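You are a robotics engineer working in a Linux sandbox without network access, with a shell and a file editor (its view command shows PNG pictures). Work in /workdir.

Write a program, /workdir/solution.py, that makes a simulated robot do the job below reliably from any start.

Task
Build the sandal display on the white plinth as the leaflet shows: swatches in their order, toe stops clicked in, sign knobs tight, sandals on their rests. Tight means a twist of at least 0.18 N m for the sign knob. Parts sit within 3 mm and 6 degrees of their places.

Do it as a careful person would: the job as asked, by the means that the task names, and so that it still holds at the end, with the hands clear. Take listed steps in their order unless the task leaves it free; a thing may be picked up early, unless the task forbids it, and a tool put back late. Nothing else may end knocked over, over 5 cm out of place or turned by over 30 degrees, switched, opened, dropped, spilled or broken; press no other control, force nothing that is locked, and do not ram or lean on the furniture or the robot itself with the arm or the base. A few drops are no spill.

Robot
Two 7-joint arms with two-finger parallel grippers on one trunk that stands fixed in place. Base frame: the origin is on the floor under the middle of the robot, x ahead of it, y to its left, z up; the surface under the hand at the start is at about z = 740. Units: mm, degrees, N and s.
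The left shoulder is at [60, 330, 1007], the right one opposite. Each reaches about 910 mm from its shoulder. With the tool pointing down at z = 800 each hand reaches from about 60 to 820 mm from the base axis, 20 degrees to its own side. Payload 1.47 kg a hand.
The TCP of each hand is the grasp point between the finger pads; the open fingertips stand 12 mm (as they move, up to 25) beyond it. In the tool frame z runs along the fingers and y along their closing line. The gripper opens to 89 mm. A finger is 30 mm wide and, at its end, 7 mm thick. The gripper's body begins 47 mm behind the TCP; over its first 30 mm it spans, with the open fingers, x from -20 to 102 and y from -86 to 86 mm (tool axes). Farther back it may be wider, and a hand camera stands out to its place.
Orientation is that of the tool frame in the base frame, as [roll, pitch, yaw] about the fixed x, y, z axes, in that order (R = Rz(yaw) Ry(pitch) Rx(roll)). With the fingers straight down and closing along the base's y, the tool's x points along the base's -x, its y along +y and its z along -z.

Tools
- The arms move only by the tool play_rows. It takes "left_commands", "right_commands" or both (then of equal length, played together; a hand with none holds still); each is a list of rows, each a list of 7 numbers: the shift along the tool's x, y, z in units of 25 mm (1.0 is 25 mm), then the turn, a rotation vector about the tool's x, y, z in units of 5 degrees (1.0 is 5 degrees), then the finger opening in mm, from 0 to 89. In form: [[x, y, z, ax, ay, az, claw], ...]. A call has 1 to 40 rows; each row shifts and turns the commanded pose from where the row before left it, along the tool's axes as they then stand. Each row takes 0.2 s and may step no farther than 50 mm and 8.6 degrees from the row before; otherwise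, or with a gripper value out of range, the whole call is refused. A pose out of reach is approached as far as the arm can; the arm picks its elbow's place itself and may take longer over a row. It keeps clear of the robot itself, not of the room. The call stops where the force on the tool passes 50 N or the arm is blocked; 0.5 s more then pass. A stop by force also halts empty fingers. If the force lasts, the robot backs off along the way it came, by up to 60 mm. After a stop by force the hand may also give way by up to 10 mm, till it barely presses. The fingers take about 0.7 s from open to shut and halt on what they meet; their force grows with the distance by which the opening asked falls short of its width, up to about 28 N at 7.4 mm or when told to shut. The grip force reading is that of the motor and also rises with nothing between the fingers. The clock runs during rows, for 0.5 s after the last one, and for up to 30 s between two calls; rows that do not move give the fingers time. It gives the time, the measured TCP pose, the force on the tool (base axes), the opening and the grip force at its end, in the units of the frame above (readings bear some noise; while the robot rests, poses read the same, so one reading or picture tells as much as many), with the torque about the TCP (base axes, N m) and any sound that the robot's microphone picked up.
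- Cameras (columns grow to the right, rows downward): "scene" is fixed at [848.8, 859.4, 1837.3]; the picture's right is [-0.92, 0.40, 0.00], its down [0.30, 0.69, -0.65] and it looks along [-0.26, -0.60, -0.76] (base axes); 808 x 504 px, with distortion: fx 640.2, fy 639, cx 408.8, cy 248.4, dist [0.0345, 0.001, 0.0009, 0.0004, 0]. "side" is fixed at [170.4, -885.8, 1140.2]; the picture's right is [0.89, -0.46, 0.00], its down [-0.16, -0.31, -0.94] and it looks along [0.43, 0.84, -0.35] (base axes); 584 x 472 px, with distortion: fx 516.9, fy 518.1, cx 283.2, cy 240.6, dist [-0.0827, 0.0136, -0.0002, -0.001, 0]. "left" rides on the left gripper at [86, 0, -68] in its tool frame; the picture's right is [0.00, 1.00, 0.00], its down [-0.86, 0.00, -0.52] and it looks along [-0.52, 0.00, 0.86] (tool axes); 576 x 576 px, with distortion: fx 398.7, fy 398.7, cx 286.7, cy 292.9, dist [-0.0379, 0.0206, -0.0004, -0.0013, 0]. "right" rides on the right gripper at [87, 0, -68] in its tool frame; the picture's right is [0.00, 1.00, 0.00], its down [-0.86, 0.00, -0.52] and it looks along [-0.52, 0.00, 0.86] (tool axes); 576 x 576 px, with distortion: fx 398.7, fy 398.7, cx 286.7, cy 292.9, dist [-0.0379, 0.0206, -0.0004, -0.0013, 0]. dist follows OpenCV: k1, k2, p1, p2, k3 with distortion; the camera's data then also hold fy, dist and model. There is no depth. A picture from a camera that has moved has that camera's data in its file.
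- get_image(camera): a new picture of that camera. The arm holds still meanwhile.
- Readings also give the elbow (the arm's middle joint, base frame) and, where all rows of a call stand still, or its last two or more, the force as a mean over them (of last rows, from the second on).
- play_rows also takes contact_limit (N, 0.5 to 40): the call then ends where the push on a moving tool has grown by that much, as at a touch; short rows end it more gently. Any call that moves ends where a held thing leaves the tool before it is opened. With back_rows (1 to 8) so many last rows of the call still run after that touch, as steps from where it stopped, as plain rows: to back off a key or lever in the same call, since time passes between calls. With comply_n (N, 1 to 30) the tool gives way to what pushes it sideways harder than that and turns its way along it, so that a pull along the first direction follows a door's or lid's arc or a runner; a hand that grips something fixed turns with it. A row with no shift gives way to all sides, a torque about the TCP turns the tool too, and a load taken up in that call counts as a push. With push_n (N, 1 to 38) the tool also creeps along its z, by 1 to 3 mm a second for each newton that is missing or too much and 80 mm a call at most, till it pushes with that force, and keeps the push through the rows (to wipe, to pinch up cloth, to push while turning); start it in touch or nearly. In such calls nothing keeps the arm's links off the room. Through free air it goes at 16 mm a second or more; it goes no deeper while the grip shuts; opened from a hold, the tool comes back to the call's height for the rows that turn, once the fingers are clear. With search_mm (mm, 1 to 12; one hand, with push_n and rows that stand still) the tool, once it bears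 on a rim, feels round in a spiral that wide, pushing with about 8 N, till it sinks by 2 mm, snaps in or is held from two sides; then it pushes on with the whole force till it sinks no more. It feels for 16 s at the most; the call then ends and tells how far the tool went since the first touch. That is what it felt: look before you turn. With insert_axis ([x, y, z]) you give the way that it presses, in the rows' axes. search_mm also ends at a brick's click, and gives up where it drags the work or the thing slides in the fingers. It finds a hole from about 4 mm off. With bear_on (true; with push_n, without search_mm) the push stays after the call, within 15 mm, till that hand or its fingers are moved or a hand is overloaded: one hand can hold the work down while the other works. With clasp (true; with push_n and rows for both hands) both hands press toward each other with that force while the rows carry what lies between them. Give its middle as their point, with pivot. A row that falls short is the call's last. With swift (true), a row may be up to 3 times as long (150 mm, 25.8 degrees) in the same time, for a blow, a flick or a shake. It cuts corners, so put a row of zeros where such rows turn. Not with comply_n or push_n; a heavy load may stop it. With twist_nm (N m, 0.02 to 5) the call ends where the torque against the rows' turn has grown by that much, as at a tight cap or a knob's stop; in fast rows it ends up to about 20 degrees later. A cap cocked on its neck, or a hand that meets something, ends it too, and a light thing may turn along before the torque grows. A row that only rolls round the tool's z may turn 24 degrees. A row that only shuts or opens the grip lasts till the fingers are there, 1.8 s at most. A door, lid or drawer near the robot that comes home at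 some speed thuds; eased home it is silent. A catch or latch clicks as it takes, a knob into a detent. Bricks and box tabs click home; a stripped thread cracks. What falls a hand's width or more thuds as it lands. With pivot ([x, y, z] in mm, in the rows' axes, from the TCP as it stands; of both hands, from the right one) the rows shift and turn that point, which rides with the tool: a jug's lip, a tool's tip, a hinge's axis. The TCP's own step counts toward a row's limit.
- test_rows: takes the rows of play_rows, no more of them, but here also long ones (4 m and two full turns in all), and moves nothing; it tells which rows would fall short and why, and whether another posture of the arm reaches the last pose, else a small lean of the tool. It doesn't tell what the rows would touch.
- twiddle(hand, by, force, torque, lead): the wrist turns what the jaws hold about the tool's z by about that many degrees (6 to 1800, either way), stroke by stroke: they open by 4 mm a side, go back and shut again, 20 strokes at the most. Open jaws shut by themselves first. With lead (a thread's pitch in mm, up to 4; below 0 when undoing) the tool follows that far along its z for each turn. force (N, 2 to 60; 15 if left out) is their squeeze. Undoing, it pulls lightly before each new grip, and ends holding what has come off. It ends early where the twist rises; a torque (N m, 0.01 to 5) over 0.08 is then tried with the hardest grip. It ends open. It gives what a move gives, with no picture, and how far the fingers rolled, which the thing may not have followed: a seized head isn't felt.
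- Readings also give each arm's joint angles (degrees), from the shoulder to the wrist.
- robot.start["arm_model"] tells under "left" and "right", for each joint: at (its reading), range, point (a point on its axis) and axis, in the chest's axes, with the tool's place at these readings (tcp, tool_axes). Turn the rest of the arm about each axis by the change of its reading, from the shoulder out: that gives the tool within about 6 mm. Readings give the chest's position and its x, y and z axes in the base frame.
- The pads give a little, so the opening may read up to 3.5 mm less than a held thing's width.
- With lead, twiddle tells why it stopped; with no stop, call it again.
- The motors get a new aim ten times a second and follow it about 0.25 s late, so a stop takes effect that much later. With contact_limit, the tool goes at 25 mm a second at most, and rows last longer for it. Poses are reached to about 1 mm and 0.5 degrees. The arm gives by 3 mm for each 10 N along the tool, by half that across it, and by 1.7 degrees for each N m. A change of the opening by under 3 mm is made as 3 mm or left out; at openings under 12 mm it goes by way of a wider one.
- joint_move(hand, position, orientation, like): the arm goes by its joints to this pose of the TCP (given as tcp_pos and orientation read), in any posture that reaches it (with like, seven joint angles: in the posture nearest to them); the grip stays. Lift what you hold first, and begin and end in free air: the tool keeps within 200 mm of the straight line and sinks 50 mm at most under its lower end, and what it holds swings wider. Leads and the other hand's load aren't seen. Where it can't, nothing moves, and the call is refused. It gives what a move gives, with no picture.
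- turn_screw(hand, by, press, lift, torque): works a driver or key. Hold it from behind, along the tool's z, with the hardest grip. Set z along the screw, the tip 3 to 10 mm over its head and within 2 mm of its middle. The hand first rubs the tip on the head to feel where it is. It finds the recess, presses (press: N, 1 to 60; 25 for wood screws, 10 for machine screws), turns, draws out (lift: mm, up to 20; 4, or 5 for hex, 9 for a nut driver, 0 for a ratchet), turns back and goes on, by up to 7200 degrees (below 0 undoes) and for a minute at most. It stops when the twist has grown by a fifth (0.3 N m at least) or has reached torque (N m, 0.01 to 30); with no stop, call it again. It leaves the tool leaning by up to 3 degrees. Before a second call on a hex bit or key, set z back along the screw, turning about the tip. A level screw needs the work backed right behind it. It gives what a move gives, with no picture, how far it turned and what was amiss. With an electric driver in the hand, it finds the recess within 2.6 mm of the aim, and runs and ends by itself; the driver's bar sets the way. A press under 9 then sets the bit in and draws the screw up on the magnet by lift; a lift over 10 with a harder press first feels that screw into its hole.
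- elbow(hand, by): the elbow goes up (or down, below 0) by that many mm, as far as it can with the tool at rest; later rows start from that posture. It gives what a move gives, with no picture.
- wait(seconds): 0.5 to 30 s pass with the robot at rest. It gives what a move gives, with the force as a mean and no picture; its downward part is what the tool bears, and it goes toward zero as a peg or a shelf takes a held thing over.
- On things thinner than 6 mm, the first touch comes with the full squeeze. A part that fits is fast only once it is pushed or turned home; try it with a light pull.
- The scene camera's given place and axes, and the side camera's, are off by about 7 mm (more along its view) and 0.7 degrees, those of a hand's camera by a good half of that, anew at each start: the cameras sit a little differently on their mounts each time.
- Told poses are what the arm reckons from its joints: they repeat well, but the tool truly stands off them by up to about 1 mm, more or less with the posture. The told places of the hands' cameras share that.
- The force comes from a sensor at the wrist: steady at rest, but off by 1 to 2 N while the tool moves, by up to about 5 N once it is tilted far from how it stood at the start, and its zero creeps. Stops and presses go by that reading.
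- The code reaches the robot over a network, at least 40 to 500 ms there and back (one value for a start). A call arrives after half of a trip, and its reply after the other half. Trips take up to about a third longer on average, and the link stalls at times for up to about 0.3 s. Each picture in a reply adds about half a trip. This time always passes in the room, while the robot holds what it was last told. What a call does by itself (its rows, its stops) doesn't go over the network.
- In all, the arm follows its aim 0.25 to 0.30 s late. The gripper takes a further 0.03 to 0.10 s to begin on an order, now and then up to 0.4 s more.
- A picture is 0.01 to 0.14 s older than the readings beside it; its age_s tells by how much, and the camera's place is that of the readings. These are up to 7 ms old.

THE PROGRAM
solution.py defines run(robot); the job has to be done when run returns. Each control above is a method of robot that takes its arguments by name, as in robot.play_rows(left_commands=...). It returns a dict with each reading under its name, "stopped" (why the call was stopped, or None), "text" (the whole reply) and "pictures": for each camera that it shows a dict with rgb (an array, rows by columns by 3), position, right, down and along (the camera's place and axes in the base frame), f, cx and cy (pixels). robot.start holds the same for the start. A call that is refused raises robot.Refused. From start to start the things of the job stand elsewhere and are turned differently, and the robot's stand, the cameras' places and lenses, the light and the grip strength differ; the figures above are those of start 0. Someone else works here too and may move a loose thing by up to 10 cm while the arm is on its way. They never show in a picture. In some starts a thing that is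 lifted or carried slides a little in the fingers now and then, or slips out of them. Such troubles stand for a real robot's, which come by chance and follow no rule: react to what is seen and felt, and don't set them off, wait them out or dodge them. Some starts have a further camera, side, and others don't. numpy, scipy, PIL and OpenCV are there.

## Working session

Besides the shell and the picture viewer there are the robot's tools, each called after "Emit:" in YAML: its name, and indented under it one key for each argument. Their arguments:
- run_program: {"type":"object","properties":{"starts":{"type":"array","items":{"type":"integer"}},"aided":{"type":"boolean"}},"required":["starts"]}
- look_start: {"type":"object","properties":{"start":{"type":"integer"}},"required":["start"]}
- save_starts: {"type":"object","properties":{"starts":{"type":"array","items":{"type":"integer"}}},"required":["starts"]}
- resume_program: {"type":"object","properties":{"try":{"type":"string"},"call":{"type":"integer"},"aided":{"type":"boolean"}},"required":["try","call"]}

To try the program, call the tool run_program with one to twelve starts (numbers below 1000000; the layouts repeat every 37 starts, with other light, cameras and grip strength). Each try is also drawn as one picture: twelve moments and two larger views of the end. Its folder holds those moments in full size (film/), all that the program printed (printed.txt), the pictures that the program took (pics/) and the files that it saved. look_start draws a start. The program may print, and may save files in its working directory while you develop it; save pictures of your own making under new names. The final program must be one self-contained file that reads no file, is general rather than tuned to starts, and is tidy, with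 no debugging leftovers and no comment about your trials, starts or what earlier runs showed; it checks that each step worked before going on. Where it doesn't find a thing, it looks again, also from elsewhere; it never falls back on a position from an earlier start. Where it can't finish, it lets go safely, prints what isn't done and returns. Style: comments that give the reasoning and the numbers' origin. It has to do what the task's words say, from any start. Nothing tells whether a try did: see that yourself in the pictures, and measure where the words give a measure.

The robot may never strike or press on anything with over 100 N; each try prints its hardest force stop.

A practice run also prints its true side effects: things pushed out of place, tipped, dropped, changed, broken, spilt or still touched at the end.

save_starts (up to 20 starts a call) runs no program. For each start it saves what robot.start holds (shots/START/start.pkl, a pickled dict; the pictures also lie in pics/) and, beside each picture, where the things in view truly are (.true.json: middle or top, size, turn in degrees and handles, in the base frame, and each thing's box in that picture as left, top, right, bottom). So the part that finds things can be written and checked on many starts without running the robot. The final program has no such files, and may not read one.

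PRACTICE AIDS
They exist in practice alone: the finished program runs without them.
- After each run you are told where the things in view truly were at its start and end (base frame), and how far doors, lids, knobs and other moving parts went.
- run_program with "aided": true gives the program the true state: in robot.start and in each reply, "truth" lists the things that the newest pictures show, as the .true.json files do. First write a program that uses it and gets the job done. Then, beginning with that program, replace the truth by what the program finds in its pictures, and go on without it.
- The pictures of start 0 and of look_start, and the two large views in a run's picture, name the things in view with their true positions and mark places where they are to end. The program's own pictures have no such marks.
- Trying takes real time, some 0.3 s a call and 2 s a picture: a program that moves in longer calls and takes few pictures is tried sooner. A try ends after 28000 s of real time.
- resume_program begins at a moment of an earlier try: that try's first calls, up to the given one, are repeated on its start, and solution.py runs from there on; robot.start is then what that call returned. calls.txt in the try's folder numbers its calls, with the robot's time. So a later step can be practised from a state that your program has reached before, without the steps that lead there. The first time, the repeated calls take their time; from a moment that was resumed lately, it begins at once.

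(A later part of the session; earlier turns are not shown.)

```bash
cd /workdir; cat src/j_builder.py; cat src/z_run.py
```

```text
# ----------------------------------------------------------------------------------------------
# Building: the leaflet's steps, with the two-handed press of a toe stop and the turning of a knob.
# ----------------------------------------------------------------------------------------------

SIDES = {1: 'left', -1: 'right'}
POST_HEIGHT = {1: 55.0, -1: 85.0}      # the leaflet has the short post on the left
SLOT_DEPTH = 11.0
IN_SLOT = pose(Z * (26 - SLOT_DEPTH))
SIGN_Z, ROD_TOP = 134.5, 205.0         # on the poles' shoulders
KNOB_Z, THREAD = 190.5, 6.0            # a knob's foot when tight, and how far it is screwed down (pitch 1 mm)
SAG = pose((-0.6, 0, 1.3), spin(Y * -5))       # a rest hangs toe down by the play of its tenon
SANDAL_X = 3.5
STOP_PROUD = 0.6                       # a toe stop's shoulder over the rest before it clicks
TIGHT = 0.24                           # N m: the 0.18 asked for, and the torque reading's scatter twice over


class Builder(Porter):
    def __init__(self, robot):
        super().__init__(robot)
        self.swatches = {colour: swatch(colour) for colour in PRINTED}
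        self.holder, self.ticket, self.sign = holder(), ticket(), sign()
        self.posts = {1: post('short post', POST_HEIGHT[1]), -1: post('long post', POST_HEIGHT[-1])}
        self.rests, self.stops, self.poles, self.knobs = (
            {side: make(f'{word} {name}') for side, word in SIDES.items()}
            for make, name in ((rest, 'shoe rest'), (stop, 'toe stop'), (pole, 'sign pole'), (knob, 'sign knob')))
        self.sandals = {side: sandal(f'{word} sandal', side) for side, word in SIDES.items()}
        groups = (self.swatches, self.posts, self.rests, self.stops, self.poles, self.knobs, self.sandals)
        self.parts = [self.holder, self.ticket, self.sign] + [part for group in groups for part in group.values()]
        self.order = []

    def steps(self):
        """The leaflet's steps in their order, as words and what does them."""
        steps = [('finding the plinth and the parts, and reading the leaflet', self.take_stock)]
        steps += [(f'swatch {k + 1} of 5', functools.partial(self.set_swatch, k)) for k in range(len(WELLS))]
        steps += [('ticket holder', self.set_holder), ('ticket', self.set_ticket)]
        for words, work in (('post', self.set_post), ('shoe rest', self.set_rest), ('toe stop', self.set_stop),
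                            ('sign pole', self.set_pole), ('sign', None), ('sign knob', self.set_knob),
                            ('sandal', self.set_sandal)):
            steps += [(f'{word} {words}', functools.partial(work, side)) for side, word in SIDES.items()] if work else [
                (words, self.set_sign)]
        return steps

    def take_stock(self):
        views = self.find_kit()
        # These come standing in their racks; each is looked at before it is gripped.
        racked = [(self.ticket, pose((-144.5, 406, -13), spin(Y * 4)))]
        for side in SIDES:
            racked += [(self.posts[side], pose((20, side * RACK_Y, -14))), (self.poles[side], pose((75, side * RACK_Y, -14))),
                       (self.stops[side], pose((-35, side * RACK_Y, 6))),
                       (self.rests[side], pose((-9.9, side * PEG_Y, -3), spin(Y * -3.5)))]
        for part, T in racked:
            part.pose, part.sure = self.kit @ T, True
        for group in ([*self.sandals.values(), self.sign],
                      [part for part in self.swatches.values() if part.colour != 'black'],
                      [self.holder, self.swatches['black'], *self.knobs.values()]):
            self.spot(group, views)
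        leftward = [0 if part.pose is None else part.pose[1, 3] - self.kit[1, 3] for part in self.knobs.values()]
        if leftward[0] < leftward[1]:
            self.knobs[1].pose, self.knobs[-1].pose = self.knobs[-1].pose, self.knobs[1].pose
        self.unseen = self.unseen[:0]
        self.order = self.read_leaflet()

    def on_plinth(self, part, x, y, z, depth, **options):
        return Place(self.kit @ pose((x, y, z)) @ part.alike(), depth, **options)

    def set_swatch(self, k):
        part = self.swatches[self.order[k]]
        self.bring(part, self.on_plinth(part, *WELLS[k], -SEAT_DEPTH, SEAT_DEPTH))

    def set_holder(self):
        self.bring(self.holder, self.on_plinth(self.holder, *RECESS, -SEAT_DEPTH, SEAT_DEPTH, fine=True))

    def set_ticket(self):
        """It keeps its print toward the robot, as it has in its stand."""
        self.holder.pose = max(self.holder.pose @ self.holder.alike(), key=lambda T: T[:3, 0] @ self.kit[:3, 0])
        self.bring(self.ticket, Place(IN_SLOT[None], SLOT_DEPTH, self.holder, lean=9))
        self.right_ticket()

    def ticket_lean(self):
        """How many degrees the ticket leans away from the robot, by a look along its slot."""
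        ticket, holder = self.ticket, self.holder
        view = self.look(self.use(self.nearer(ticket.middle())), *framing(ticket.shape, ticket.pose),
                         lambda sight, tools: 40 * np.abs(sight @ holder.pose[:3, 0]) + 0.1 * angle(sight, -Z), [ticket, holder])
        self.confirm(holder, view, holder.play)
        upright, things = holder.pose @ IN_SLOT, self.things([ticket])
        starts = [turned(upright, spin(upright[:3, 1] * lean), apply(upright, Z * SLOT_DEPTH / 2)) for lean in (0, 3.5, -3.5, 7, -7)]
        T, share, _ = max((fit(ticket.shape, T, [view], things, (0.4, 1.5, 0.2, 0.2, 1.5, 0.5), (5, 3, 2, 2)) for T in starts),
                          key=lambda result: result[1])
        lean = np.degrees(apply(inverse(upright) @ T, Z * 42)[0] / (42 - SLOT_DEPTH / 2))
        log('ticket lean', lean, share, truth_error(ticket, T))  #DEV
        show(ticket, T, view, self, 'lean %.1f' % lean)  #DEV
        if share < 0.3:
            raise Trouble('the ticket is not in its holder')
        return lean

    def right_ticket(self):
        """The slot's play lets the ticket lean by 7 degrees, to which any lean creeps; upright, it stands by itself."""
        for _ in range(6):
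            lean = self.ticket_lean()
            # A leaning ticket has its foot at the far side of the slot.
            if abs(lean) < 2.5 or not self.pinch(self.ticket, self.holder.pose @ shifted(IN_SLOT, X * -0.07 * lean)):
                break
        if abs(lean) > 5.5:
            raise Trouble('the ticket does not stay upright')

    def set_post(self, side):
        self.bring(self.posts[side], self.on_plinth(self.posts[side], 0, side * POST_Y, 0, 22.5))

    def rest_place(self, side):
        return self.on_plinth(self.rests[side], 0, side * POST_Y, POST_HEIGHT[side], 18, settles=SAG)

    def set_rest(self, side):
        self.rests[side].play = (1.5, 1.5, 0.3, 1, 0.7, 5)
        self.bring(self.rests[side], self.rest_place(side))

    def set_stop(self, side):
        part, base, snaps = self.stops[side], self.rests[side], self.link.snaps
        # Of the pin's 7.8 mm, 4.5 are put in; that keeps it up, and it drops the rest of its way by itself.
        loose = Place(pose(TOE_HOLE + Z * 3.3) @ part.alike(), 4.5, base, wobbly=True, yields=True, lean=15,
                      settles=pose(Z * (STOP_PROUD - 3.3)))
        for _ in range(3):
            self.bring(part, loose)
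            if self.link.snaps == snaps:
                self.click(part, base, self.rest_place(side).goals()[0])
            if self.link.snaps > snaps:
                self.square(base, self.rest_place(side))
                part.pose = base.pose @ pose(TOE_HOLE)
                return
            part.sure = False
        raise Trouble(f'the {part.name} does not click in')

    def fingertip_poses(self, arm, point, normal, leans, obstacles):
        """Poses in which the shut fingers touch a point of a face with their lowest edge, the easiest first."""
        rolls, leans = np.reshape(np.meshgrid(np.arange(-165, 166, 15), leans), (2, -1))
        axes = tool_axes(arm.bearing(point) + rolls, leans)
        tips = oblong(15, 7, fingertip(0)) @ np.swapaxes(axes, 1, 2)
        heights = tips @ normal
        touching = heights < heights.min(1, keepdims=True) + 2
        contact = (tips * touching[..., None]).sum(1) / touching.sum(1, keepdims=True)
        tools = pose(point - contact + normal * (contact @ normal - heights.min(1))[:, None], axes)
        gaps, strain = np.transpose([arm.room(shifted(tools, Z * up), hand_boxes(0), obstacles) for up in (8, APPROACH)], (1, 0, 2))
        cost = np.where(gaps.min(0) > 4, 10 * strain.max(0) + 0.1 * np.abs(leans) + np.abs(rolls) / 60, np.inf)
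        return [(cost[k], tools[k]) for k in np.argsort(cost) if np.isfinite(cost[k])]

    def pressing_poses(self, stop_top, heel, normal, without):
        """Which arm presses and which holds down, and their poses: the easiest pairs that keep clear of each other."""
        pairs, around = [], self.surroundings(without)
        for presser in self.arms:
            helper = self.other(presser)
            for cost, tool in self.fingertip_poses(presser, stop_top, Z, (0,), around)[:10]:
                taken = grown(np.vstack([presser.body(shifted(tool, Z * up), hand_boxes(0)) for up in (0, 30)]), 20)
                for more, other in self.fingertip_poses(helper, heel, normal, (0, 15, 25, 35, -15, -25), np.vstack([around, taken]))[:2]:
                    pairs.append((cost + more, presser, tool, helper, other))
        return [pair[1:] for pair in sorted(pairs, key=lambda pair: pair[0])]

    def click(self, part, base, level):
        """Press a toe stop home. The toe hangs free, so the other hand holds the heel down meanwhile."""
        level = pose(level[:3, 3], spin(Z * yaw_of(base.pose)))
        top, heel = apply(level, [TOE_HOLE + Z * (STOP_HEIGHT + STOP_PROUD), (90, 0, rest_top(90))])
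        normal = level[:3, :3] @ spin(Y * -REST_SLOPE) @ Z
        for presser, tool, helper, other in self.pressing_poses(top, heel, normal, [part, base])[:8]:
            try:
                self.use(presser)
                self.go(presser, shifted(tool, Z * 30), 0.0)
                self.go(helper, shifted(other, Z * 30), 0.0)
                break
            except Trouble as trouble:
                log('  click poses', trouble)  #DEV
        else:
            raise Trouble(f'the hands find no room to press the {part.name} in')
        hands, homes = (presser, helper), [shifted(tool, Z * 1.5), other]
        helper.straight_to(other, mm=2.5)
        helper.settle(other)
        presser.straight_to(homes[0], mm=6, contact_limit=TOUCH)
        presser.settle(pose((*tool[:2, 3], presser.tool()[2, 3]), tool[:3, :3]))
        zeros, aimed, snaps = [arm.read('contact_force')[2] for arm in hands], np.zeros((2, 3)), self.link.snaps

        def both(shifts, count):
            rows = {f'{arm.name}_commands': arm.shift_rows(by, np.linalg.norm(by) / count * 1.001)[:count] + arm.still(2)
                    for arm, by in zip(hands, shifts)}
            return self.link.call('play_rows', **rows)['stopped']

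        # Each arm gives by about 0.6 mm for each newton, and sideways too. The steps make up for
        # that, so that the rest stays level. The robot would break off at 50 N.
        for _ in range(24):
            forces = [arm.read('contact_force')[2] - zero for arm, zero in zip(hands, zeros)]
            if self.link.snaps > snaps or forces[0] > 39:
                log('  press', np.round(forces, 1), [(arm.tool() - home)[:3, 3] for arm, home in zip(hands, homes)], self.link.snaps - snaps, presser.width())  #DEV
                break
            shifts = 0.7 * np.array([(home - arm.tool())[:3, 3] for arm, home in zip(hands, homes)])
            shifts[0, 2] = -2.5
            shifts[1, 2] = np.clip(shifts[1, 2] - 2.0 * (forces[0] > 1.5), -4, 1) * (forces[1] < 42)
            aimed += shifts
            if both(shifts, 2):
                aimed[:] = 0
                break
        both(-aimed + [Z * 4, Z * 0.01], 8)
        presser.straight_to(shifted(tool, Z * 30))
        helper.shift(Z * 14, mm=2)
        helper.straight_to(shifted(other, Z * 30))
        self.park(helper)

    def square(self, part, place):
        """Turn a rest straight on its post, if need be, by shutting the fingers on it."""
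        for _ in range(3):
            points = apply(part.pose, [(-130, 0, 5), (0, 0, 26), (90, 0, 42)])
            arm = self.use(self.nearer(part.middle()))
            if not self.confirm(part, self.look(arm, points, 290, from_new_side([], 0), [part]), part.play):
                raise Trouble(f'the {part.name} is no longer on its post')
            askew = wrap(yaw_of(part.pose) - yaw_of(self.kit))
            log('askew', askew, truth_error(part))  #DEV
            if abs(askew) < 1.2 or not self.pinch(part, place.goals()[0] @ place.settles):
                break
        if not place.has(part):
            raise Trouble(f'the {part.name} stays askew')

    def set_pole(self, side):
        self.check_plinth()
        self.bring(self.poles[side], self.on_plinth(self.poles[side], POLE_X, side * POLE_Y, 0, 27, wobbly=True))

    def set_sign(self):
        self.sign.play = (1.5, 1.5, 0.2, 0.2, 1, 0.7)
        self.bring(self.sign, self.on_plinth(self.sign, POLE_X, 0, SIGN_Z, ROD_TOP - SIGN_Z, wobbly=True))

    def set_knob(self, side):
        part = self.knobs[side]
        end = np.sign(self.sign.pose[:3, 1] @ self.kit[:3, 1]) * side * POLE_Y
        loose = pose((0, end, KNOB_Z + THREAD - SIGN_Z)) @ part.alike()
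        self.bring(part, Place(loose, ROD_TOP - KNOB_Z - THREAD, self.sign, wobbly=True, fine=True))
        self.tighten(part)

    def stroke_for(self, part):
        """An arm over a knob, and the stroke that it has: the tool's pose at its start, and its angle.

        Where the knob is too far for an upright hand, the hand leans and circles round it."""
        foot, obstacles = part.pose[:3, 3], self.surroundings([part, self.sign])
        rolls = np.arange(160, -161, -8)
        for lean, arm in itertools.product((0, 10, 20, 30, 38), sorted(self.arms, key=lambda a: abs(a.shoulder[1] - foot[1]))):
            axes = tool_axes(arm.bearing(foot) + rolls, lean)
            tools = pose(foot + Z * (4.5 + 15 * np.sin(np.radians(lean))) - fingertip(27) * axes[..., 2], axes)
            posture = Posture(arm.shoulder, tools)
            free = arm.room(shifted(tools, Z * -THREAD), hand_boxes(27, 37), obstacles)[0] > 1.8
            free &= (posture.stretch < 632) & (np.abs(posture.roll) < 165)
            runs = [list(run) for good, run in itertools.groupby(range(len(rolls)), free.__getitem__) if good]
            run = max(runs, key=len, default=[])
            while len(run) > 11:
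                way = self.way_to(self.use(arm), backed(tools[run[0]], APPROACH), 37.0)
                if way and arm.reaches(way + [Stance.near(tools[k], way[-1].heading + rolls[k] - rolls[run[0]]) for k in run[::3] + run[-1:]]):
                    arm.follow(way, 37.0)
                    log('stroke', arm.name, lean, rolls[run[0]], rolls[run[-1]])  #DEV
                    return arm, tools[run[0]], float(rolls[run[0]] - rolls[run[-1]])
                run = run[2:-2]
        raise Trouble(f'no hand can turn the {part.name}')

    def tighten(self, part):
        """Screw a knob down, stroke by stroke, and then ease it on till the wrist feels it tight."""
        arm, start, stroke = self.stroke_for(part)
        before = part.pose
        if not self.confirm(part, self.snap(arm), (2, 2, 0.3, 0.2, 0.2, 1)):
            raise Trouble(f'the {part.name} is no longer on its rod')
        centre, start = part.pose[:3, 3], shifted(start, (part.pose - before)[:3, 3] * (1, 1, 0))

        def turn(degrees, per_row, still=1, **options):
            here, count = arm.tool(), max(1, int(np.ceil(abs(degrees) / per_row)))
            poses = np.array([turned(here, spin(Z * degrees * k / count), centre) for k in range(1, count + 1)])
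            return arm.play(rows_through(here, poses, arm.opening) + arm.still(still), **options)

        def twist():
            return (arm.read('ft_torque') + np.cross(arm.tool()[:3, 3] - centre, arm.read('contact_force')) / 1000)[2]

        def gone():
            return heading - arm.stance().heading

        arm.straight_to(start, mm=6, contact_limit=6)
        heading, total, felt, drifts = arm.stance().heading, 0.0, [], []

        def tight():
            """Two readings show it, or the pads have been slipping for a while at a lesser twist that will do."""
            return len(felt) > 1 and (np.mean(felt[-2:]) > TIGHT or np.sum(np.array(felt) > TIGHT - 0.04) > 14)

        while not tight() and total < 360 * (THREAD + 3):
            arm.settle(shifted(start, Z * -min(total / 360, THREAD)), 0.6)
            arm.play(arm.still(3))
            zero = twist()
            arm.grip(0)
            if not -4 < arm.width() - 27 < 2:
                break
            seated = bool(felt) or bool(turn(-stroke, ROW_DEGREES, twist_nm=0.1)['stopped'])
            log('  stroke', round(total), round(gone()), round(twist() - zero, 3), arm.read('contact_force'), (arm.tool() - start)[:3, 3], seated)  #DEV
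            if not seated:                     # the reading drifts as a leaning hand circles
                drifts.append((twist() - zero) / stroke)
            while seated and not tight() and gone() < stroke - 4:
                turn(-4, 4, still=3)
                felt.append(twist() - zero - np.median(drifts or [0]) * gone())
            log('  ease', round(gone()), np.round(np.array(felt) * 100).astype(int).tolist()) if seated else 0  #DEV
            if np.sum(felt[-3:]) < 3 * 0.06 and np.max(felt, initial=0) < 0.15:
                felt = []                      # something else had stopped the stroke
            total += gone()
            arm.grip(37)
            if not tight():
                turn(gone(), 24, swift=True)
        arm.grip(37)
        self.withdraw(arm)
        part.pose = shifted(part.pose, Z * -THREAD)
        if not tight():
            raise Trouble(f'the {part.name} does not get tight')

    def set_sandal(self, side):
        """The leaflet's plan has the middle of the sandal over the post."""
        on_slope = pose((SANDAL_X, 0, rest_top(SANDAL_X)), spin(Y * -REST_SLOPE))
        self.bring(self.sandals[side], Place(on_slope[None], base=self.rests[side]))

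    def clear_hands(self):
        for work in [self.recover] + [functools.partial(self.park, arm) for arm in self.arms]:
            try:
                work()
            except Trouble as trouble:
                print(f'While taking the hands away: {trouble}.')


def run(robot):
    builder = Builder(robot)
    steps = builder.steps()
    try:
        while steps:
            steps[0][1]()
            steps.pop(0)
    except Trouble as trouble:
        print(f'Stopped: {trouble}. Not done: {", ".join(words for words, _ in steps)}.')
    else:
        print('The sandal display is built.')
    builder.clear_hands()
```

```bash
cd /workdir; sed -n 1,290p src/i_porter.py
```

```text
# ----------------------------------------------------------------------------------------------
# Carrying: choosing a grip that suits both ends of the way, picking up, and setting in.
# ----------------------------------------------------------------------------------------------

APPROACH = 45.0        # back along the fingers; from there the hand camera has the part in mid-picture
HOVER = 14.0           # between a carried part and the mouth of its seat
TOUCH = 3.5            # N; the force reading wavers by up to 2 N while the tool moves


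class Place:
    """Where a part is to go: equally good poses, in the base frame or on another part, its base.

    It goes in along its z by depth. Where it is wobbly, rubbing round on the rim would shift the seat
    or swivel the part in the fingers; where it yields, not even a touch is felt. A fine fit is only
    tried from upright. settles is how the part sinks when it is let go, and lean how many degrees it
    may then be off (the task allows 6)."""

    onward, in_air = 0.0, False

    def __init__(self, poses, depth=0.0, base=None, wobbly=False, yields=False, fine=False, settles=np.eye(4), lean=5.5):
        self.poses, self.depth, self.base, self.wobbly, self.yields = poses, depth, base, wobbly, yields
        self.fine, self.settles, self.lean = fine, settles, lean

    def goals(self):
        return self.base.pose @ self.poses if self.base else self.poses

    def go_along(self, motion):
        if not self.base:
            self.poses = motion @ self.poses

    def has(self, part):
        """The task allows 3 mm. In a seat, all that counts is that the part is down in it."""
        goal = self.goals()[0] @ self.settles
        off, turn = part.miss(goal)
        proud = (part.middle() - apply(goal, part.shape.middle))[2]
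        log('miss', part.name, round(off, 1), round(proud, 1), round(turn, 1), truth_error(part))  #DEV
        return off < (4.5 if self.depth else 2.8) and proud < np.clip(0.55 * self.depth, 2.5, 4) and turn < self.lean


class Stopover(Place):
    """Poses at which a part can be gripped anew: lying somewhere, or in mid-air by the other hand.

    onward is what the rest of the way then costs, for each arm that brings it, pose and grip."""

    def __init__(self, poses, onward=0.0, in_air=False):
        super().__init__(poses)
        self.onward, self.in_air = onward, in_air


def stand_off(arm, tools, hand, obstacles):
    """For each tool pose, the shift to where it is approached from, and whether that is free.

    That is back along the fingers, or straight up where the arm cannot reach so far back."""
    back = -APPROACH * tools[:, :3, 2]
    back[np.isinf(Posture(arm.shoulder, shifted(tools, back)).strain())] = APPROACH * Z
    gaps, strain = arm.room(shifted(tools, back), hand, obstacles)
    return back, (gaps > 2.5) & np.isfinite(strain)


class Prices:
    """For each pose of a part and each of some grips: the tool's pose, heading and stand-off, how far
    the fingers can open there, and a cost in seconds. slacks are openings beyond the part, with costs."""

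    def __init__(self, arm, holds, tools, slacks, obstacles):
        self.tools = tools
        widths, size = np.array([grip.width for grip in holds]), self.tools.shape[:2]
        posture = Posture(arm.shoulder, self.tools.reshape(-1, 4, 4))
        self.heading = arm.bearing(self.tools[..., :3, 3]) + posture.roll.reshape(size)
        self.cost, self.opening, self.back = np.full(size, np.inf), np.zeros(size), np.zeros(size + (3,))
        strain = posture.strain().reshape(size)
        for width, (slack, extra) in itertools.product(set(widths), slacks):
            todo = np.isfinite(strain) & (self.tools[..., 2, 2] < 0.1) & (widths == width) & np.isinf(self.cost)
            gaps = np.zeros(size)
            gaps[todo] = arm.room(self.tools[todo], hand_boxes(width, width + slack), obstacles)[0]
            todo &= gaps > 1.8
            self.back[todo], free = stand_off(arm, self.tools[todo], hand_boxes(width + slack), obstacles)
            self.cost[todo] = np.where(free, (extra + 8 * strain + 2 * ramp(gaps, 6, 1.8))[todo], np.inf)
            self.opening[todo] = width + slack

    def like(self, i, k):
        """Which entries have the tool turned within 25 degrees of that entry's."""
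        return np.einsum('...ij,ij', self.tools[..., :3, :3], self.tools[i, k, :3, :3]) > 1 + 2 * np.cos(np.radians(25))


class Errand:
    """One planned pick and place."""

    def __init__(self, arm, part, grip, opening, way, back, place, choice):
        self.arm, self.part, self.grip, self.opening, self.way, self.back = arm, part, grip, opening, way, back
        self.place, self.choice = place, choice


def way_in(goal, depth):
    """The direction out of a seat; on a flat top that is simply up."""
    return goal[:3, 2] if depth else Z


def cheapest(costs, count):
    order = np.argsort(costs)[:count]
    return order[np.isfinite(costs[order])]


class Porter(Bench):
    def taking(self, part, poses, holds):
        """Each arm's prices for gripping the part at some poses."""
        tools = poses[:, None] @ np.array([grip.tool for grip in holds])
        obstacles = [self.surroundings([part])] + [grown(arm.own_boxes(), 10) for arm in self.arms if arm.part]
        return [Prices(arm, holds, tools, () if arm.part else ((16, 0), (8, 4), (5, 10)), np.vstack(obstacles)) for arm in self.arms]

    def giving(self, part, place, holds):
        """Each arm's prices for setting the part in, and for each goal the shift to where it hovers first."""
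        tools = place.goals()[:, None] @ np.array([grip.tool for grip in holds])
        above = np.array([way_in(goal, place.depth) for goal in place.goals()]) * (place.depth + HOVER)
        giving = [Prices(arm, holds, tools, ((10, 0),), self.surroundings([part])) for arm in self.arms]
        for arm, prices in zip(self.arms, giving):
            hovering = Posture(arm.shoulder, shifted(tools, above[:, None]).reshape(-1, 4, 4))
            prices.cost += 4 * hovering.strain().reshape(tools.shape[:2]) + [grip.cost for grip in holds]
        return giving, above

    def plan(self, part, place, limit=np.inf):
        """The cheapest errand that brings a part to a place, or None."""
        as_it_lies = isinstance(place, Stopover) and abs(angle(place.poses[0, :3, 2], Z) - part.tilt()) < 45
        starts, holds = part.pose @ part.alike(), part.grips + (part.rough_grips if as_it_lies else [])
        taking, (giving, above) = self.taking(part, starts, holds), self.giving(part, place, holds)
        # The hand turns by 40 degrees a second, and a change of arms takes a few seconds.
        total = np.array([(a.cost + np.abs(a.heading - arm.stance().heading) / 80 + 4 * self.parked(arm))[:, None]
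                          + b.cost + np.abs(a.heading[:, None] - b.heading) / 40
                          for arm, a, b in zip(self.arms, taking, giving)]) + place.onward
        for attempt in range(16):
            side, i, j, k = np.unravel_index(total.argmin(), total.shape)
            if not total[side, i, j, k] < limit:
                return None
            arm, grip, opening = self.use(self.arms[side]), holds[k], taking[side].opening[i, k]
            if attempt == 8:
                self.unwind(arm)
            pick, put, back = taking[side].tools[i, k], giving[side].tools[j, k], taking[side].back[i, k]
            tries = 200 if attempt > 2 else 0
            way = self.way_to(arm, shifted(pick, back), opening, tries)
            log('plan', part.name, arm.name, round(total[side, i, j, k], 1), 'grip', grip.width, grip.tool[:3, 3], round(angle(grip.tool[:3, 2], -Z)), 'open', opening, 'headings', round(taking[side].heading[i, k]), round(giving[side].heading[j, k]), 'way', bool(way))  #DEV
            if not way:
                total[side] += 6 * taking[side].like(i, k)[:, None]
                total[side, i, :, k] = np.inf
            elif self.can_carry(arm, part, grip, way, pick, put, above[j], tries):
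                part.pose = starts[i]
                return Errand(arm, part, grip, opening, way, back, place, j)
            else:
                total[side] += 6 * giving[side].like(j, k)
                total[side, i, j, k] = np.inf
        return None

    def can_carry(self, arm, part, grip, way, pick, put, above, tries):
        obstacles = self.surroundings([part]) if self.other(arm).part else self.obstacles(arm, [part])
        hand = np.vstack([hand_boxes(grip.width), moved(part.shape.boxes, inverse(grip.tool))])
        lift = self.lift_needed(arm, pick, hand, obstacles)
        passed = np.array([shifted(pick, (way[-1].p - pick[:3, 3]) / 2), shifted(put, above / 2), backed(put, APPROACH / 2)])
        if lift is None or arm.room(passed, hand_boxes(grip.width + 8), obstacles)[0].min() < 1.5:
            log('  no lift or passage', lift)  #DEV
            return False
        down = Stance.near(pick, way[-1].heading)
        for hover in arm.stances(shifted(put, above)):
            ends = down.at(down.p + Z * lift), hover, hand, hand, obstacles
            onward = arm.route(*ends) or arm.detour(*ends, tries)
            # While the other hand still holds the part, test_rows would find that arm in the way.
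            if onward and arm.reaches(way + [down] + ([] if self.other(arm).part else onward + [hover.at(put[:3, 3])])):
                return True
        log('  no onward', bool(onward))  #DEV
        return False

    @staticmethod
    def lift_needed(arm, tool, hand, obstacles):
        """How far the hand must rise till its load is out of any hole and clear of its neighbours."""
        heights = np.arange(15, 140, 5.0)
        clear = arm.room(shifted(tool, heights[:, None] * Z), hand, obstacles)[0] >= 7
        return heights[clear.argmax()] if clear.any() else None

    def resting_poses(self, part, lie, goal):
        """Poses of all headings at up to three free, flat spots on the way to the goal.

        A part that is laid on its side may be let go 5 mm early, which leaves room for the fingertips."""
        body = (corners(part.shape.boxes).reshape(-1, 3) - part.shape.middle) @ lie.T
        long, wide = np.abs(body[:, :2]).max(0)
        x, y = np.mgrid[-150:320:15, -450:451:15].reshape(2, -1)
        floor, turns = floor_height(x, y), spin(np.arange(0, 360, 15)[:, None] * Z)
        rim = np.vstack([oblong(long * share + 8, wide + 8, 0) for share in (0.5, 1)]) @ np.swapaxes(turns, 1, 2)
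        flat = (floor_height(x[:, None, None] + rim[..., 0], y[:, None, None] + rim[..., 1]) == floor[:, None, None]).all(2)
        spots = self.kit @ pose(np.c_[x, y, floor][:, None], turns)
        hollows = moved(np.vstack([box((-140, 75), (108, 136), (0, 6)), box((-145, -119), (-140, -88), (0, 6))]), self.kit)
        around, room = self.surroundings([part]), np.zeros(flat.shape)
        room[flat] = np.minimum(*(clearance(moved(box((-long, long), (-wide, wide), heights), spots[flat]), obstacles)
                                  for heights, obstacles in (((30, 110), around), ((4, 30), np.vstack([around[3:], hollows])))))
        points, ends = spots[:, 0, :3, 3], (part.middle(), goal[:3, 3])
        far = np.max([np.linalg.norm(points - self.arms[int(end[1] < 0)].shoulder, axis=1) for end in ends], axis=0)
        away = [np.linalg.norm(points - end, axis=1) for end in ends]
        cost = np.where(away[0] > 40, np.maximum(far, 560) + 0.2 * sum(away), np.inf)[:, None] - np.where(room > 10, 8 * room, -np.inf)
        poses = []
        for _ in range(3):
            apart = np.linalg.norm(points - points[cost.min(1).argmin()], axis=1)[:, None]
            near = np.where(apart < 35, cost, np.inf)
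            poses += [spots[i, k] for k, i in enumerate(near.argmin(0)) if np.isfinite(near[i, k])]
            cost = np.where(apart < 70, np.inf, cost)
        return np.reshape(poses, (-1, 4, 4)) @ pose(Z * (5 * (lie[2, 2] < 0.5) - body[:, 2].min()), lie) @ pose(-part.shape.middle)

    def last_grips(self, part, place, slant=0):
        """For each arm, the best 20 of the grips with at least that slant that can set the part in, and their costs."""
        slanted = np.array([angle(grip.tool[:3, 2], -Z) >= slant for grip in part.grips])
        costs = [np.where(slanted, prices.cost.min(0), np.inf) for prices in self.giving(part, place, part.grips)[0]]
        return [([part.grips[k] for k in cheapest(cost, 20)], cost[cheapest(cost, 20)]) for cost in costs]

    def lying_stopover(self, part, place):
        """Where a bar, which does not stand by itself, can be laid so that it can be taken at a slant."""
        poses = self.resting_poses(part, spin(Y * 90), place.goals()[0])
        poses = poses[:, None] @ pose(R=spin([UP, Z * 180]))
        onward = np.full(len(poses), np.inf)
        for side, (holds, costs) in enumerate(self.last_grips(part, place, 40)):
            if holds:
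                prices = self.taking(part, shifted(poses, -5 * Z).reshape(-1, 4, 4), holds)[side]
                onward = np.minimum(onward, (prices.cost + costs).reshape(len(poses), -1).min(1))
        return Stopover(poses.reshape(-1, 4, 4), np.repeat(onward, 2)[:, None])

    def meeting(self, part, place):
        """Poses in mid-air, tried at random, in which the other hand can take the part as it needs it."""
        def strains(arm, tools):
            strain = Posture(arm.shoulder, tools.reshape(-1, 4, 4)).strain().reshape(tools.shape[:-2])
            return np.where(tools[..., 2, 2] < 0.05, 8 * strain + 2 * tools[..., 2, 2], np.inf)

        def sweep(grip, tool):
            """What the hand takes up as it comes to a grip or leaves it."""
            return np.vstack([moved(hand_boxes(grip.width, grip.width + 16), backed(tool, mm)) for mm in (0, APPROACH)])

        points = self.dice.uniform((360, -160, self.kit[2, 3] + 170), (500, 160, self.kit[2, 3] + 300), (1500, 3))
        poses = pose(points, Rotation.random(len(points), self.dice).as_matrix()) @ pose(-part.shape.middle)
        firsts, lasts = self.taking(part, part.pose @ part.alike(), part.grips), self.last_grips(part, place)
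        offers = []
        for side, giver in enumerate(self.arms):
            taker, (holds, costs) = self.other(giver), lasts[1 - side]
            takes = [(grip, turn @ grip.tool, cost) for turn in part.alike()[::max(1, part.turns // 4)]
                     for grip, cost in zip(holds, costs)]
            if not takes:
                continue
            hands = np.array([sweep(grip, tool) for grip, tool, _ in takes])
            tools = poses[:, None] @ np.array([tool for _, tool, _ in takes])
            onward = strains(taker, tools) + strains(taker, backed(tools, APPROACH)) + [cost for *_, cost in takes]
            for k in cheapest(firsts[side].cost.min(0) + [grip.cost for grip in part.grips], 30):
                grip = part.grips[k]
                apart = np.where(clearance(hands, sweep(grip, grip.tool)) > 16, onward, np.inf)
                for j in cheapest(apart.min(1) + strains(giver, poses @ grip.tool), 3):
                    bodies = [arm.body(tool, HAND_BOXES) for arm, tool in (
                        (giver, poses[j] @ grip.tool), (taker, backed(tools[j, apart[j].argmin()], APPROACH / 2)))]
                    if clearance(bodies[0][None], bodies[1])[0] > 24:
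                        offers.append((side, poses[j], k, apart[j].min()))
        onward = np.full((2, 1, len(offers), len(part.grips)), np.inf)
        for j, (side, _, k, cost) in enumerate(offers):
            onward[side, 0, j, k] = cost
        log('meeting offers', len(offers))  #DEV
        return Stopover(np.array([offer[1] for offer in offers]), onward, in_air=True)

    def next_errand(self, part, place, regripped):
        """Straight to the place if that is easy; else by way of a stopover, where it is gripped anew."""
        def choices():
            if not (place.fine and part.tilt() > 10):
                yield place, np.inf if regripped or not part.stands else 28
            if part.stands:
                yield Stopover(self.resting_poses(part, np.eye(3), place.goals()[0])), np.inf
                yield place, np.inf
                yield Stopover(self.resting_poses(part, spin(Y * 90), place.goals()[0])), np.inf
            elif part.turns > 2:
                yield self.lying_stopover(part, place), np.inf
            if part.shape.size.max() > 100:
                yield self.meeting(part, place), np.inf

        for stop_at, limit in choices():
            errand = len(stop_at.poses) and self.plan(part, stop_at, limit)
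            if errand:
                return errand
        raise Trouble(f'no grip brings the {part.name} to its place')

    def close_in(self, errand):
        """Go to a part, see that it is still there, and shut the fingers on it."""
        arm, part, grip = errand.arm, errand.part, errand.grip
        arm.follow(errand.way, errand.opening)
        planned, part.sure = part.pose, False
        if not self.confirm(part, self.snap(arm), IN_A_HAND if self.other(arm).part else STANDING):
            raise Trouble(f'the {part.name} is not where it was')
        off, turn = part.miss(planned)
        if off > 6 or turn > 8:
            raise Trouble(f'the {part.name} has moved')
        tool = part.pose @ grip.tool
        arm.settle(shifted(tool, errand.back), 1.0)
```

```bash
cd /workdir; sed -n 290,560p src/i_porter.py; cat dev/full.py
```

```text
        arm.settle(shifted(tool, errand.back), 1.0)
        if not arm.straight_to(tool, mm=6, contact_limit=6)['stopped']:
            arm.settle(tool, 0.8)
        elif np.linalg.norm((arm.tool() - tool)[:3, 3]) > 2.5:
            self.withdraw(arm)
            raise Trouble(f'the fingers met something at the {part.name}')
        arm.grip(0)
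        log('gripped', part.name, arm.width(), grip.width, truth_error(part))  #DEV
        # The pads centre the part and turn it square; along them it stays where it was.
        arm.part, arm.span = part, np.clip(arm.width() + 1, 12, grip.width + 3) if grip.rough else grip.width
        arm.held = pose((inverse(arm.tool()) @ tool)[:3, 3] * (1, 0, 1)) @ inverse(grip.tool)
        if not arm.holds():
            self.let_go(arm, errand.opening)
            raise Trouble(f'the fingers did not get the {part.name}')

    def pick(self, errand):
        arm, part = errand.arm, errand.part
        self.close_in(errand)
        taken_from, part.pose = arm.tool() @ arm.held, None
        lift = self.lift_needed(arm, arm.tool(), arm.hand(), self.obstacles(arm)) or 60.0
        source = Place(taken_from[None], max(lift - 12, 0) if angle(taken_from[:3, 2], Z) < 8 else 0)
        arm.fallback, arm.seats = (source, 0), [taken_from] if source.depth else []
        if arm.shift(Z * lift, mm=12)['stopped'] or not arm.holds():
            raise Trouble(f'the {part.name} did not come along')

    def pass_on(self, errand, place):
        """Hold the part out to the other hand; returns that hand's errand."""
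        giver, part = errand.arm, errand.part
        self.go(giver, errand.place.goals()[errand.choice] @ inverse(giver.held))
        self.check_hold(giver, self.snap(giver))
        part.pose = giver.tool() @ giver.held
        errand = self.plan(part, place)
        if not errand:
            raise Trouble(f'the other hand cannot take the {part.name} over')
        self.close_in(errand)
        errand.arm.fallback, errand.arm.seats = (place, errand.choice), []
        self.let_go(giver, giver.span + 10)
        with contextlib.suppress(Trouble):     # the other hand may get away even if this one has to stay
            self.park(giver)
        part.pose = None
        return errand

    def check_hold(self, arm, view):
        """See whether the held part has slid down or swivelled between the pads, and if so, refit it.

        The hand camera sees it from one side only, so only a change that shows across the line of sight
        counts. Returns whether the picture bears out how the part is thought to sit."""
        part, before, across = arm.part, view.tool @ arm.held, view.tool[:3, 1]
        if not arm.holds():
            raise Trouble(f'the {part.name} has slipped out')
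        down = unit(across * across[2] - Z)
        axes = np.c_[np.cross(across, down), across, down]
        firm_share = fit(part.shape, before, [view], (), (0.3, 0.3, 0.3, 0.3, 0.4, 0.3), (6, 4, 3, 2, 2), axes)[1]
        free, share, length = fit(part.shape, before, [view], (), (0.3, 0.3, 4, 0.3, 3, 0.3), (24, 16, 10, 5, 3, 2, 2), axes)
        sunk = (apply(free, part.shape.middle) - apply(before, part.shape.middle)) @ down
        log('in hand', part.name, round(firm_share, 2), round(share, 2), round(length), 'sunk', round(sunk, 1), round(across @ spin_of(free[:3, :3] @ before[:3, :3].T), 1), truth_error(part, before), truth_error(part, free))  #DEV
        show(part, free, view, self, 'hand %.2f' % share)  #DEV
        DEV['views'][-1]['held'] = (part.name, arm.held) if 'DEV' in globals() else 0  #DEV
        if length > 60 and share > max(0.5, firm_share + 0.17):
            points = part.shape.points[visible_edges(part.shape, free, view, ())[0]]
            old, new = apply(before, points), apply(free, points)
            shown = np.sqrt((np.cross(new - old, unit(old - view.eye)) ** 2).sum(1).mean())
            if shown > max(1.5 if sunk > 0 else 3, abs(sunk) / 2.3):
                log('  SLID', shown)  #DEV
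                arm.held = inverse(view.tool) @ free
                return True
        return firm_share > 0.36

    def inspect_hold(self, arm):
        """Find out how a long part sits in the hand, with a second picture from the other hand, taken side on."""
        arm.shift(Z * 25, mm=12)
        part, other, tool, views = arm.part, self.other(arm), arm.tool(), [self.snap(arm)]
        across, before = tool[:3, 1], tool @ arm.held

        def side_on(sight, tools):
            return 0.3 * np.minimum(angle(sight, across - 0.6 * Z), angle(sight, -across - 0.6 * Z))

        part.pose = before
        with contextlib.suppress(Trouble):
            views.append(self.look(other, *framing(part.shape, before), side_on, [part], leans=(-35, -20, -5, 60, 75)))
        with contextlib.suppress(Trouble):
            self.park(other)
        part.pose, pads, things = None, apply(tool, Z * 12), self.things([part])
        starts = [shifted(turned(before, spin(across * swivel + np.cross(across, Z) * cant), pads), -Z * sunk)
                  for sunk, swivel, cant in itertools.product((0, 8, 16, 24), (0, 10, -10), (0, 6, -6))]
        T, share, _ = max((fit(part.shape, T, views, things, (5, 5, 8, 6, 6, 3), (20, 12, 8, 5, 3, 2, 2)) for T in starts),
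                          key=lambda result: result[1])
        firm_share = fit(part.shape, before, views, things, (0.7, 0.7, 0.7, 0.3, 0.3, 0.3), (4, 3, 2, 2))[1]
        log('inspect', part.name, round(firm_share, 2), round(share, 2), truth_error(part, before), truth_error(part, T))  #DEV
        for view in views: show(part, T, view, self, 'inspect %.2f' % share)  #DEV
        if len(views) == 2 and share > max(part.proof, firm_share + 0.08):
            arm.held = inverse(tool) @ T

    def put(self, arm, place, choice):
        """Carry the held part to a place, set it in and let go."""
        part = arm.part
        arm.seats = arm.seats[:1] + ([place.goals()[0]] if place.depth else [])

        def aim():
            goal = place.goals()[choice]
            return goal @ inverse(arm.held), way_in(goal, place.depth)

        def hover():
            tool, axis = aim()
            return shifted(tool, axis * (place.depth + HOVER))

        self.go(arm, hover())
        for attempt in range(3):
            view = self.snap(arm)
            doubtful = not self.check_hold(arm, view) or attempt == 1
            if place.base:
                view.others = np.vstack([view.others, moved(part.shape.boxes, view.tool @ arm.held)])
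                self.confirm(place.base, view, place.base.play)
            if doubtful and place.depth and part.shape.size.max() > 60:
                self.inspect_hold(arm)
                self.go(arm, hover())
            # A part may have slid in the fingers unseen, so it counts as in once it is well down.
            # The look after letting go decides, and a closer one if there is any doubt.
            short = self.lower(arm, *aim(), place)
            if short < (min(0.55 * place.depth, 7) if place.depth else 9):
                self.let_go(arm, arm.span + 10)
                part.pose = place.goals()[choice] @ place.settles
                part.sure = short < 1.6 and part.tilt() < 30 and self.confirm(part, self.snap(arm), more=0.14)
                return
            arm.straight_to(hover(), mm=12)
        raise Trouble(f'the {part.name} does not go into its place')

    def lower(self, arm, tool, axis, place):
        """Bring the tool down along the axis to a pose, feeling for the mouth of the seat.

        Returns how far the part stays short of its seat."""
        def short():
            return (arm.tool() - tool)[:3, 3] @ axis

        def descend(to, mm, limit=TOUCH):
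            arm.shift(axis * (to - short()), mm, contact_limit=limit)
            if not arm.holds():
                raise Trouble(f'the {arm.part.name} has slipped out')

        def enters():
            descend(0 if place.yields else depth - 6, 1.5)
            log('  touch', round(short(), 1), 'of', depth, (arm.tool() - tool)[:3, 3], arm.read('contact_force'))  #DEV
            return short() < depth - 3 and not (place.yields and self.toe_height(arm, place.base) < level - 1.3)

        def allow_for_slide():
            """A touch above the mouth is on its rim: the part has slid down in the fingers by so much."""
            slid = short() - depth
            if slid > 1:
                log('  slid by touch', slid)  #DEV
                arm.held = shifted(arm.held, -slid * axis @ tool[:3, :3])
                tool[:3, 3] += slid * axis

        depth = place.depth
        if arm.straight_to(shifted(tool, axis * (depth + 4)), mm=8, contact_limit=6)['stopped']:
            allow_for_slide()
        arm.settle(shifted(tool, axis * (depth + 4)))
        level = self.toe_height(arm, place.base) if place.yields else None
        entered = enters() or not depth
        allow_for_slide()
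        if place.wobbly:
            # Taps in rings, 1.3 mm apart: about the play of the pins in their holes.
            taps = list(np.vstack([ring(1.3 * k, 0, count=5 * k) for k in (1, 2, 3)]) @ spin(swing(Z, axis)).T)
            while taps and not entered:
                arm.shift(axis * (depth + 2.5 - short()))
                arm.settle(shifted(tool, axis * (depth + 2.5) + taps.pop(0)))
                entered = enters()
            if not entered:
                return depth
        elif not entered:
            # A chamfer leads the part in if the hand gives way; the spiral might drag the loose board.
            arm.press(-axis, 8, comply_n=2)
            log('  give', round(short(), 1), (arm.tool() - tool)[:3, 3])  #DEV
            if short() > depth - 3:
                arm.press(-axis, 9, search_mm=4)
                log('  search', round(short(), 1), (arm.tool() - tool)[:3, 3])  #DEV
        if depth > 6 and 1.5 < short() < depth - 3:
            descend(-3, 4 if depth > 12 else 1.5, 5)
            if short() > min(0.55 * depth, 7):
                arm.press(-axis, 11, search_mm=1.5)
        log('  seated', round(short(), 1), (arm.tool() - tool)[:3, 3], arm.read('contact_force'))  #DEV
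        return short()

    def pinch(self, part, T):
        """Shut the fingers on a part as if it were at that pose, which sets it straight in its seat."""
        seen, part.pose = part.pose, T
        errand = self.plan(part, Place(T[None]))
        if not errand:
            part.pose = seen
            return False
        arm, tool = errand.arm, part.pose @ errand.grip.tool
        arm.follow(errand.way, errand.opening)
        arm.straight_to(tool, mm=6, contact_limit=6)
        arm.settle(tool)
        arm.grip(0)
        arm.grip(errand.opening)
        self.withdraw(arm)
        return True

    def toe_height(self, arm, base):
        """A rest's toe gives way to 2 N, so only a picture tells that a pin has missed its hole."""
        view = self.snap(arm)
        view.others = np.vstack([view.others, moved(arm.part.shape.boxes, view.tool @ arm.held)])
        T, share, _ = fit(base.shape, base.pose, [view], self.things([base]), (0.2, 0.5, 1, 0.5, 3, 1), (16, 10, 5, 3, 2, 2))
        log('  toe', round(share, 2), apply(T, TOE_HOLE) - apply(base.pose, TOE_HOLE))  #DEV
        show(base, T, view, self, 'toe %.2f' % share)  #DEV
        if share < base.proof:
            raise Trouble(f'the {base.name} is not where it was')
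        return apply(T, TOE_HOLE)[2]

    def let_go(self, arm, opening):
        arm.part.pose, arm.part = arm.tool() @ arm.held, None
        arm.grip(max(opening, 14))             # under 12 mm the fingers go by way of a wider opening
        self.withdraw(arm)

    @staticmethod
    def withdraw(arm):
        tool = arm.tool()
        arm.straight_to(shifted(tool, stand_off(arm, tool[None], arm.hand(), ())[0][0]), mm=20)

    def recover(self):
        """After trouble: put back what is still held, and note where anything else was lost."""
        for arm in self.arms:
            if arm.part and arm.holds():
                try:
                    self.use(arm)
                    arm.part.pose = None
                    arm.shift(Z * (self.lift_needed(arm, arm.tool(), arm.hand(), self.obstacles(arm)) or 30), mm=12)
                    self.put(arm, *arm.fallback)
                except Trouble:
                    log('could not put back')  #DEV
            if arm.part:
                part, at = arm.part, apply(arm.tool() @ arm.held, arm.part.shape.middle)
                if arm.holds():
                    arm.shift(Z * -300, mm=5, contact_limit=TOUCH)
                self.let_go(arm, arm.span + 16)
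                part.lose(at, arm.seats)

    def bring(self, part, place):
        """Find a part, carry it to its place and see it there; after any trouble, look and try again."""
        regripped, failures = False, 0
        for _ in range(12):
            try:
                if not part.sure:
                    self.locate(part)
                if place.has(part):
                    return
                errand = self.next_errand(part, place, regripped)
                self.pick(errand)
                if errand.place.in_air:
                    errand = self.pass_on(errand, place)
                self.put(errand.arm, errand.place, errand.choice)
                regripped = part.tilt() < 10
            except Trouble as trouble:
                log('TROUBLE', trouble)  #DEV
                self.recover()
                failures += 3 if isinstance(trouble, Lost) else 1
                if failures > 5:
                    raise
                if failures % 2 == 0:
                    place.go_along(self.check_plinth())
        raise Trouble(f'the {part.name} does not stay in its place')


# ---- development harness ----
import pickle, io, time, base64, traceback, zlib
np.set_printoptions(suppress=True, precision=1, linewidth=250, legacy='1.25')
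DEV = dict(calls=0, t=0, views=[], shows=[], truth={}, states={}, builder=None, moves=[])
LOGF = open('log.txt', 'w')
def log(*a):
    print('%4d %4.0f' % (DEV['calls'], DEV['t']), *[round(float(x), 2) if isinstance(x, (float, np.floating)) else x for x in a], file=LOGF, flush=True)
class Counting:
    def __init__(self, robot): self.r, self.start, self.Refused = robot, robot.start, robot.Refused
    def __getattr__(self, name):
        def call(**k):
            DEV['calls'] += 1
            reply = getattr(self.r, name)(**k)
            DEV['t'] = reply.get('t', DEV['t'])
            if name == 'test_rows' and 'fall short' in reply['text']: log('    test_rows:', reply['text'][:150].replace('\n', ' ').replace('hand would fall short',''))
            return reply
        return call
def trace(name, arguments, reply):
    extra = [x for x in reply['text'].split('\n') if x and not x.startswith(('t:', 'left_', 'right_', 'chest', 'stops so far', 'stopped', 'hardest')) and 'joints allow' not in x]
    stopped = reply.get('stopped')
    if stopped and 'changed by as much' in stopped: stopped = None
    if name != 'get_image' and (stopped or extra): log('    >', name, (stopped or '')[:200], [x[:160] for x in extra])
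    if name in ('play_rows', 'elbow', 'joint_move'): DEV['moves'].append((DEV['calls'], name, arguments, {k: v for k, v in reply.items() if k.endswith(('angles', 'elbow', 'tcp_pos', 'orientation', 'stopped'))}))
    if reply.get('truth') is not None and name == 'get_image': DEV['truth'] = reply['truth']
def keep(view, arm, bench):
    DEV['views'].append(dict(call=DEV['calls'], hand=arm.name, told=view.told, told_tool=view.told_tool, opening=view.opening, focal=view.focal, centre=view.centre, dist=view.dist, others=view.others, truth=DEV['truth']))
def show(part, T, view, bench, text):
    m = Match(part.shape, T, view, (), 2); size = 260
    uv = view.project(apply(T, part.shape.vertices)); uv = np.clip(uv, -50, 626); c = (uv.min(0) + uv.max(0)) / 2; r = min(np.ptp(uv, axis=0).max() / 2 + 35, 320); s = size / (2 * r)
    M = np.array([[s, 0, size / 2 - s * c[0]], [0, s, size / 2 - s * c[1]]])
    im = cv2.warpAffine(((view.rgb / 255.) ** 0.7 * 255).astype(np.uint8), M, (size, size), flags=cv2.INTER_CUBIC)
    for p, st, o in zip(m.pixels, m.strength, m.offset):
        q = M[:, :2] @ p + M[:, 2]; good = st * np.exp(-.5 * (o / 1.2) ** 2) > 0.35
        cv2.circle(im, (int(q[0] * 8), int(q[1] * 8)), 7, (0, 255, 0) if good else (255, 0, 255), -1, cv2.LINE_AA, 3)
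    for k, t in enumerate(('%d %s' % (DEV['calls'], part.name), text)): cv2.putText(im, t, (3, 13 + 14 * k), 0, 0.45, (255, 255, 0), 1)
    DEV['shows'].append((DEV['calls'], part.name, text, cv2.imencode('.jpg', im[..., ::-1])[1].tobytes()))
def truth_error(part, T=None):
    T = part.pose if T is None else T
    if T is None or not DEV['truth']: return ''
    key = part.name.split()[-1]; c = corners(part.shape.boxes).reshape(-1, 3); p = apply(T, (c.min(0) + c.max(0)) / 2)
    near = [t for t in DEV['truth'] if key in t['name']]
    if not near: return ''
    t = min(near, key=lambda t: np.linalg.norm(p - t['centre']))
    return '{err %s tilt %.0f/%.0f yaw %.0f/%.0f}' % (p - t['centre'], angle(T[:3, 2], Z), t['tilt'], yaw_of(T), t['yaw'])
def state_of(b):
    return dict(kit=b.kit, leaflet=b.leaflet, unseen=b.unseen, order=b.order, seats=[dict(a.seat.__dict__) for a in b.arms], openings=[a.opening for a in b.arms],
                parts={p.name: {k: v for k, v in p.__dict__.items() if k in ('pose', 'sure', 'lost_at', 'play', 'seats')} for p in b.parts}, call=DEV['calls'])
RESUME = None
LAST = None
def run(robot):
    t0 = time.process_time(); first = 0; state = None
    if RESUME:
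        first, state, start = pickle.loads(zlib.decompress(base64.b64decode(RESUME))); DEV['calls'] = state['call']
        for k, v in start.items(): robot.start.setdefault(k, v)
    DEV['start'] = {k: v for k, v in robot.start.items() if k not in ('pictures', 'truth', 'text')}
    b = DEV['builder'] = Builder(Counting(robot)); steps = b.steps(); result = 'DONE'
    if state:
        b.kit, b.leaflet, b.unseen, b.order = state['kit'], state['leaflet'], state['unseen'], state['order']
        for a, s, o in zip(b.arms, state['seats'], state['openings']): a.seat.__dict__.update(s); a.opening = o
        for p in b.parts: p.__dict__.update(state['parts'][p.name])
    try:
        for k, (words, work) in list(enumerate(steps))[first:LAST]:
            DEV['states'][k] = pickle.loads(pickle.dumps(state_of(b))); log('=====', k, words)
            work()
        DEV['states'][k + 1] = state_of(b)
        if LAST is None: b.clear_hands()
    except Exception as e:
        result = 'FAILED at %d %s: %r' % (k, words, e); log(traceback.format_exc())
    DEV['final'] = state_of(b); DEV.pop('builder')
    pickle.dump(DEV, open('data.pkl', 'wb'))
    print(result, 'cpu %.0f t %.0f calls %d' % (time.process_time() - t0, DEV['t'], DEV['calls']))
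# practice drops: DROPS maps a part's name to the number of carried rows after which the fingers open
DROPS = {}
_play = Arm.play
def dropping_play(arm, rows, **options):
    name = arm.part.name if arm.part else None
    if name in DROPS and not options and np.abs(np.array(rows)[:, :6]).sum() > 0:
        if DROPS[name] < len(rows):
            k = DROPS.pop(name); wide = min(arm.span + 22, 89)
            rows = rows[:k] + [[*r[:6], wide] for r in rows[k:k + 2]] + [[0] * 6 + [wide]] * 2 + [[0] * 7] * 3
            reply = _play(arm, rows); log('DROPPED', name, apply(inverse(DEV['builder'].kit), apply(arm.tool() @ arm.held, arm.part.shape.middle)))
            return dict(reply, stopped='the held thing left the tool')
        DROPS[name] -= len(rows)
    return _play(arm, rows, **options)
Arm.play = dropping_play
# practice errors: CORRUPT maps a part's name to how the belief about its hold is falsified after the pick
CORRUPT = {}
_pick = Porter.pick
def corrupt_pick(self, errand):
    _pick(self, errand); arm = errand.arm
    if errand.part.name in CORRUPT:
        sunk, swivel, cant = CORRUPT.pop(errand.part.name); tool = arm.tool(); a = tool[:3, 1]
        arm.held = inverse(tool) @ shifted(turned(tool @ arm.held, spin(a * swivel + np.cross(a, Z) * cant), apply(tool, Z * 12)), Z * sunk); log('CORRUPTED')
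Porter.pick = corrupt_pick
```

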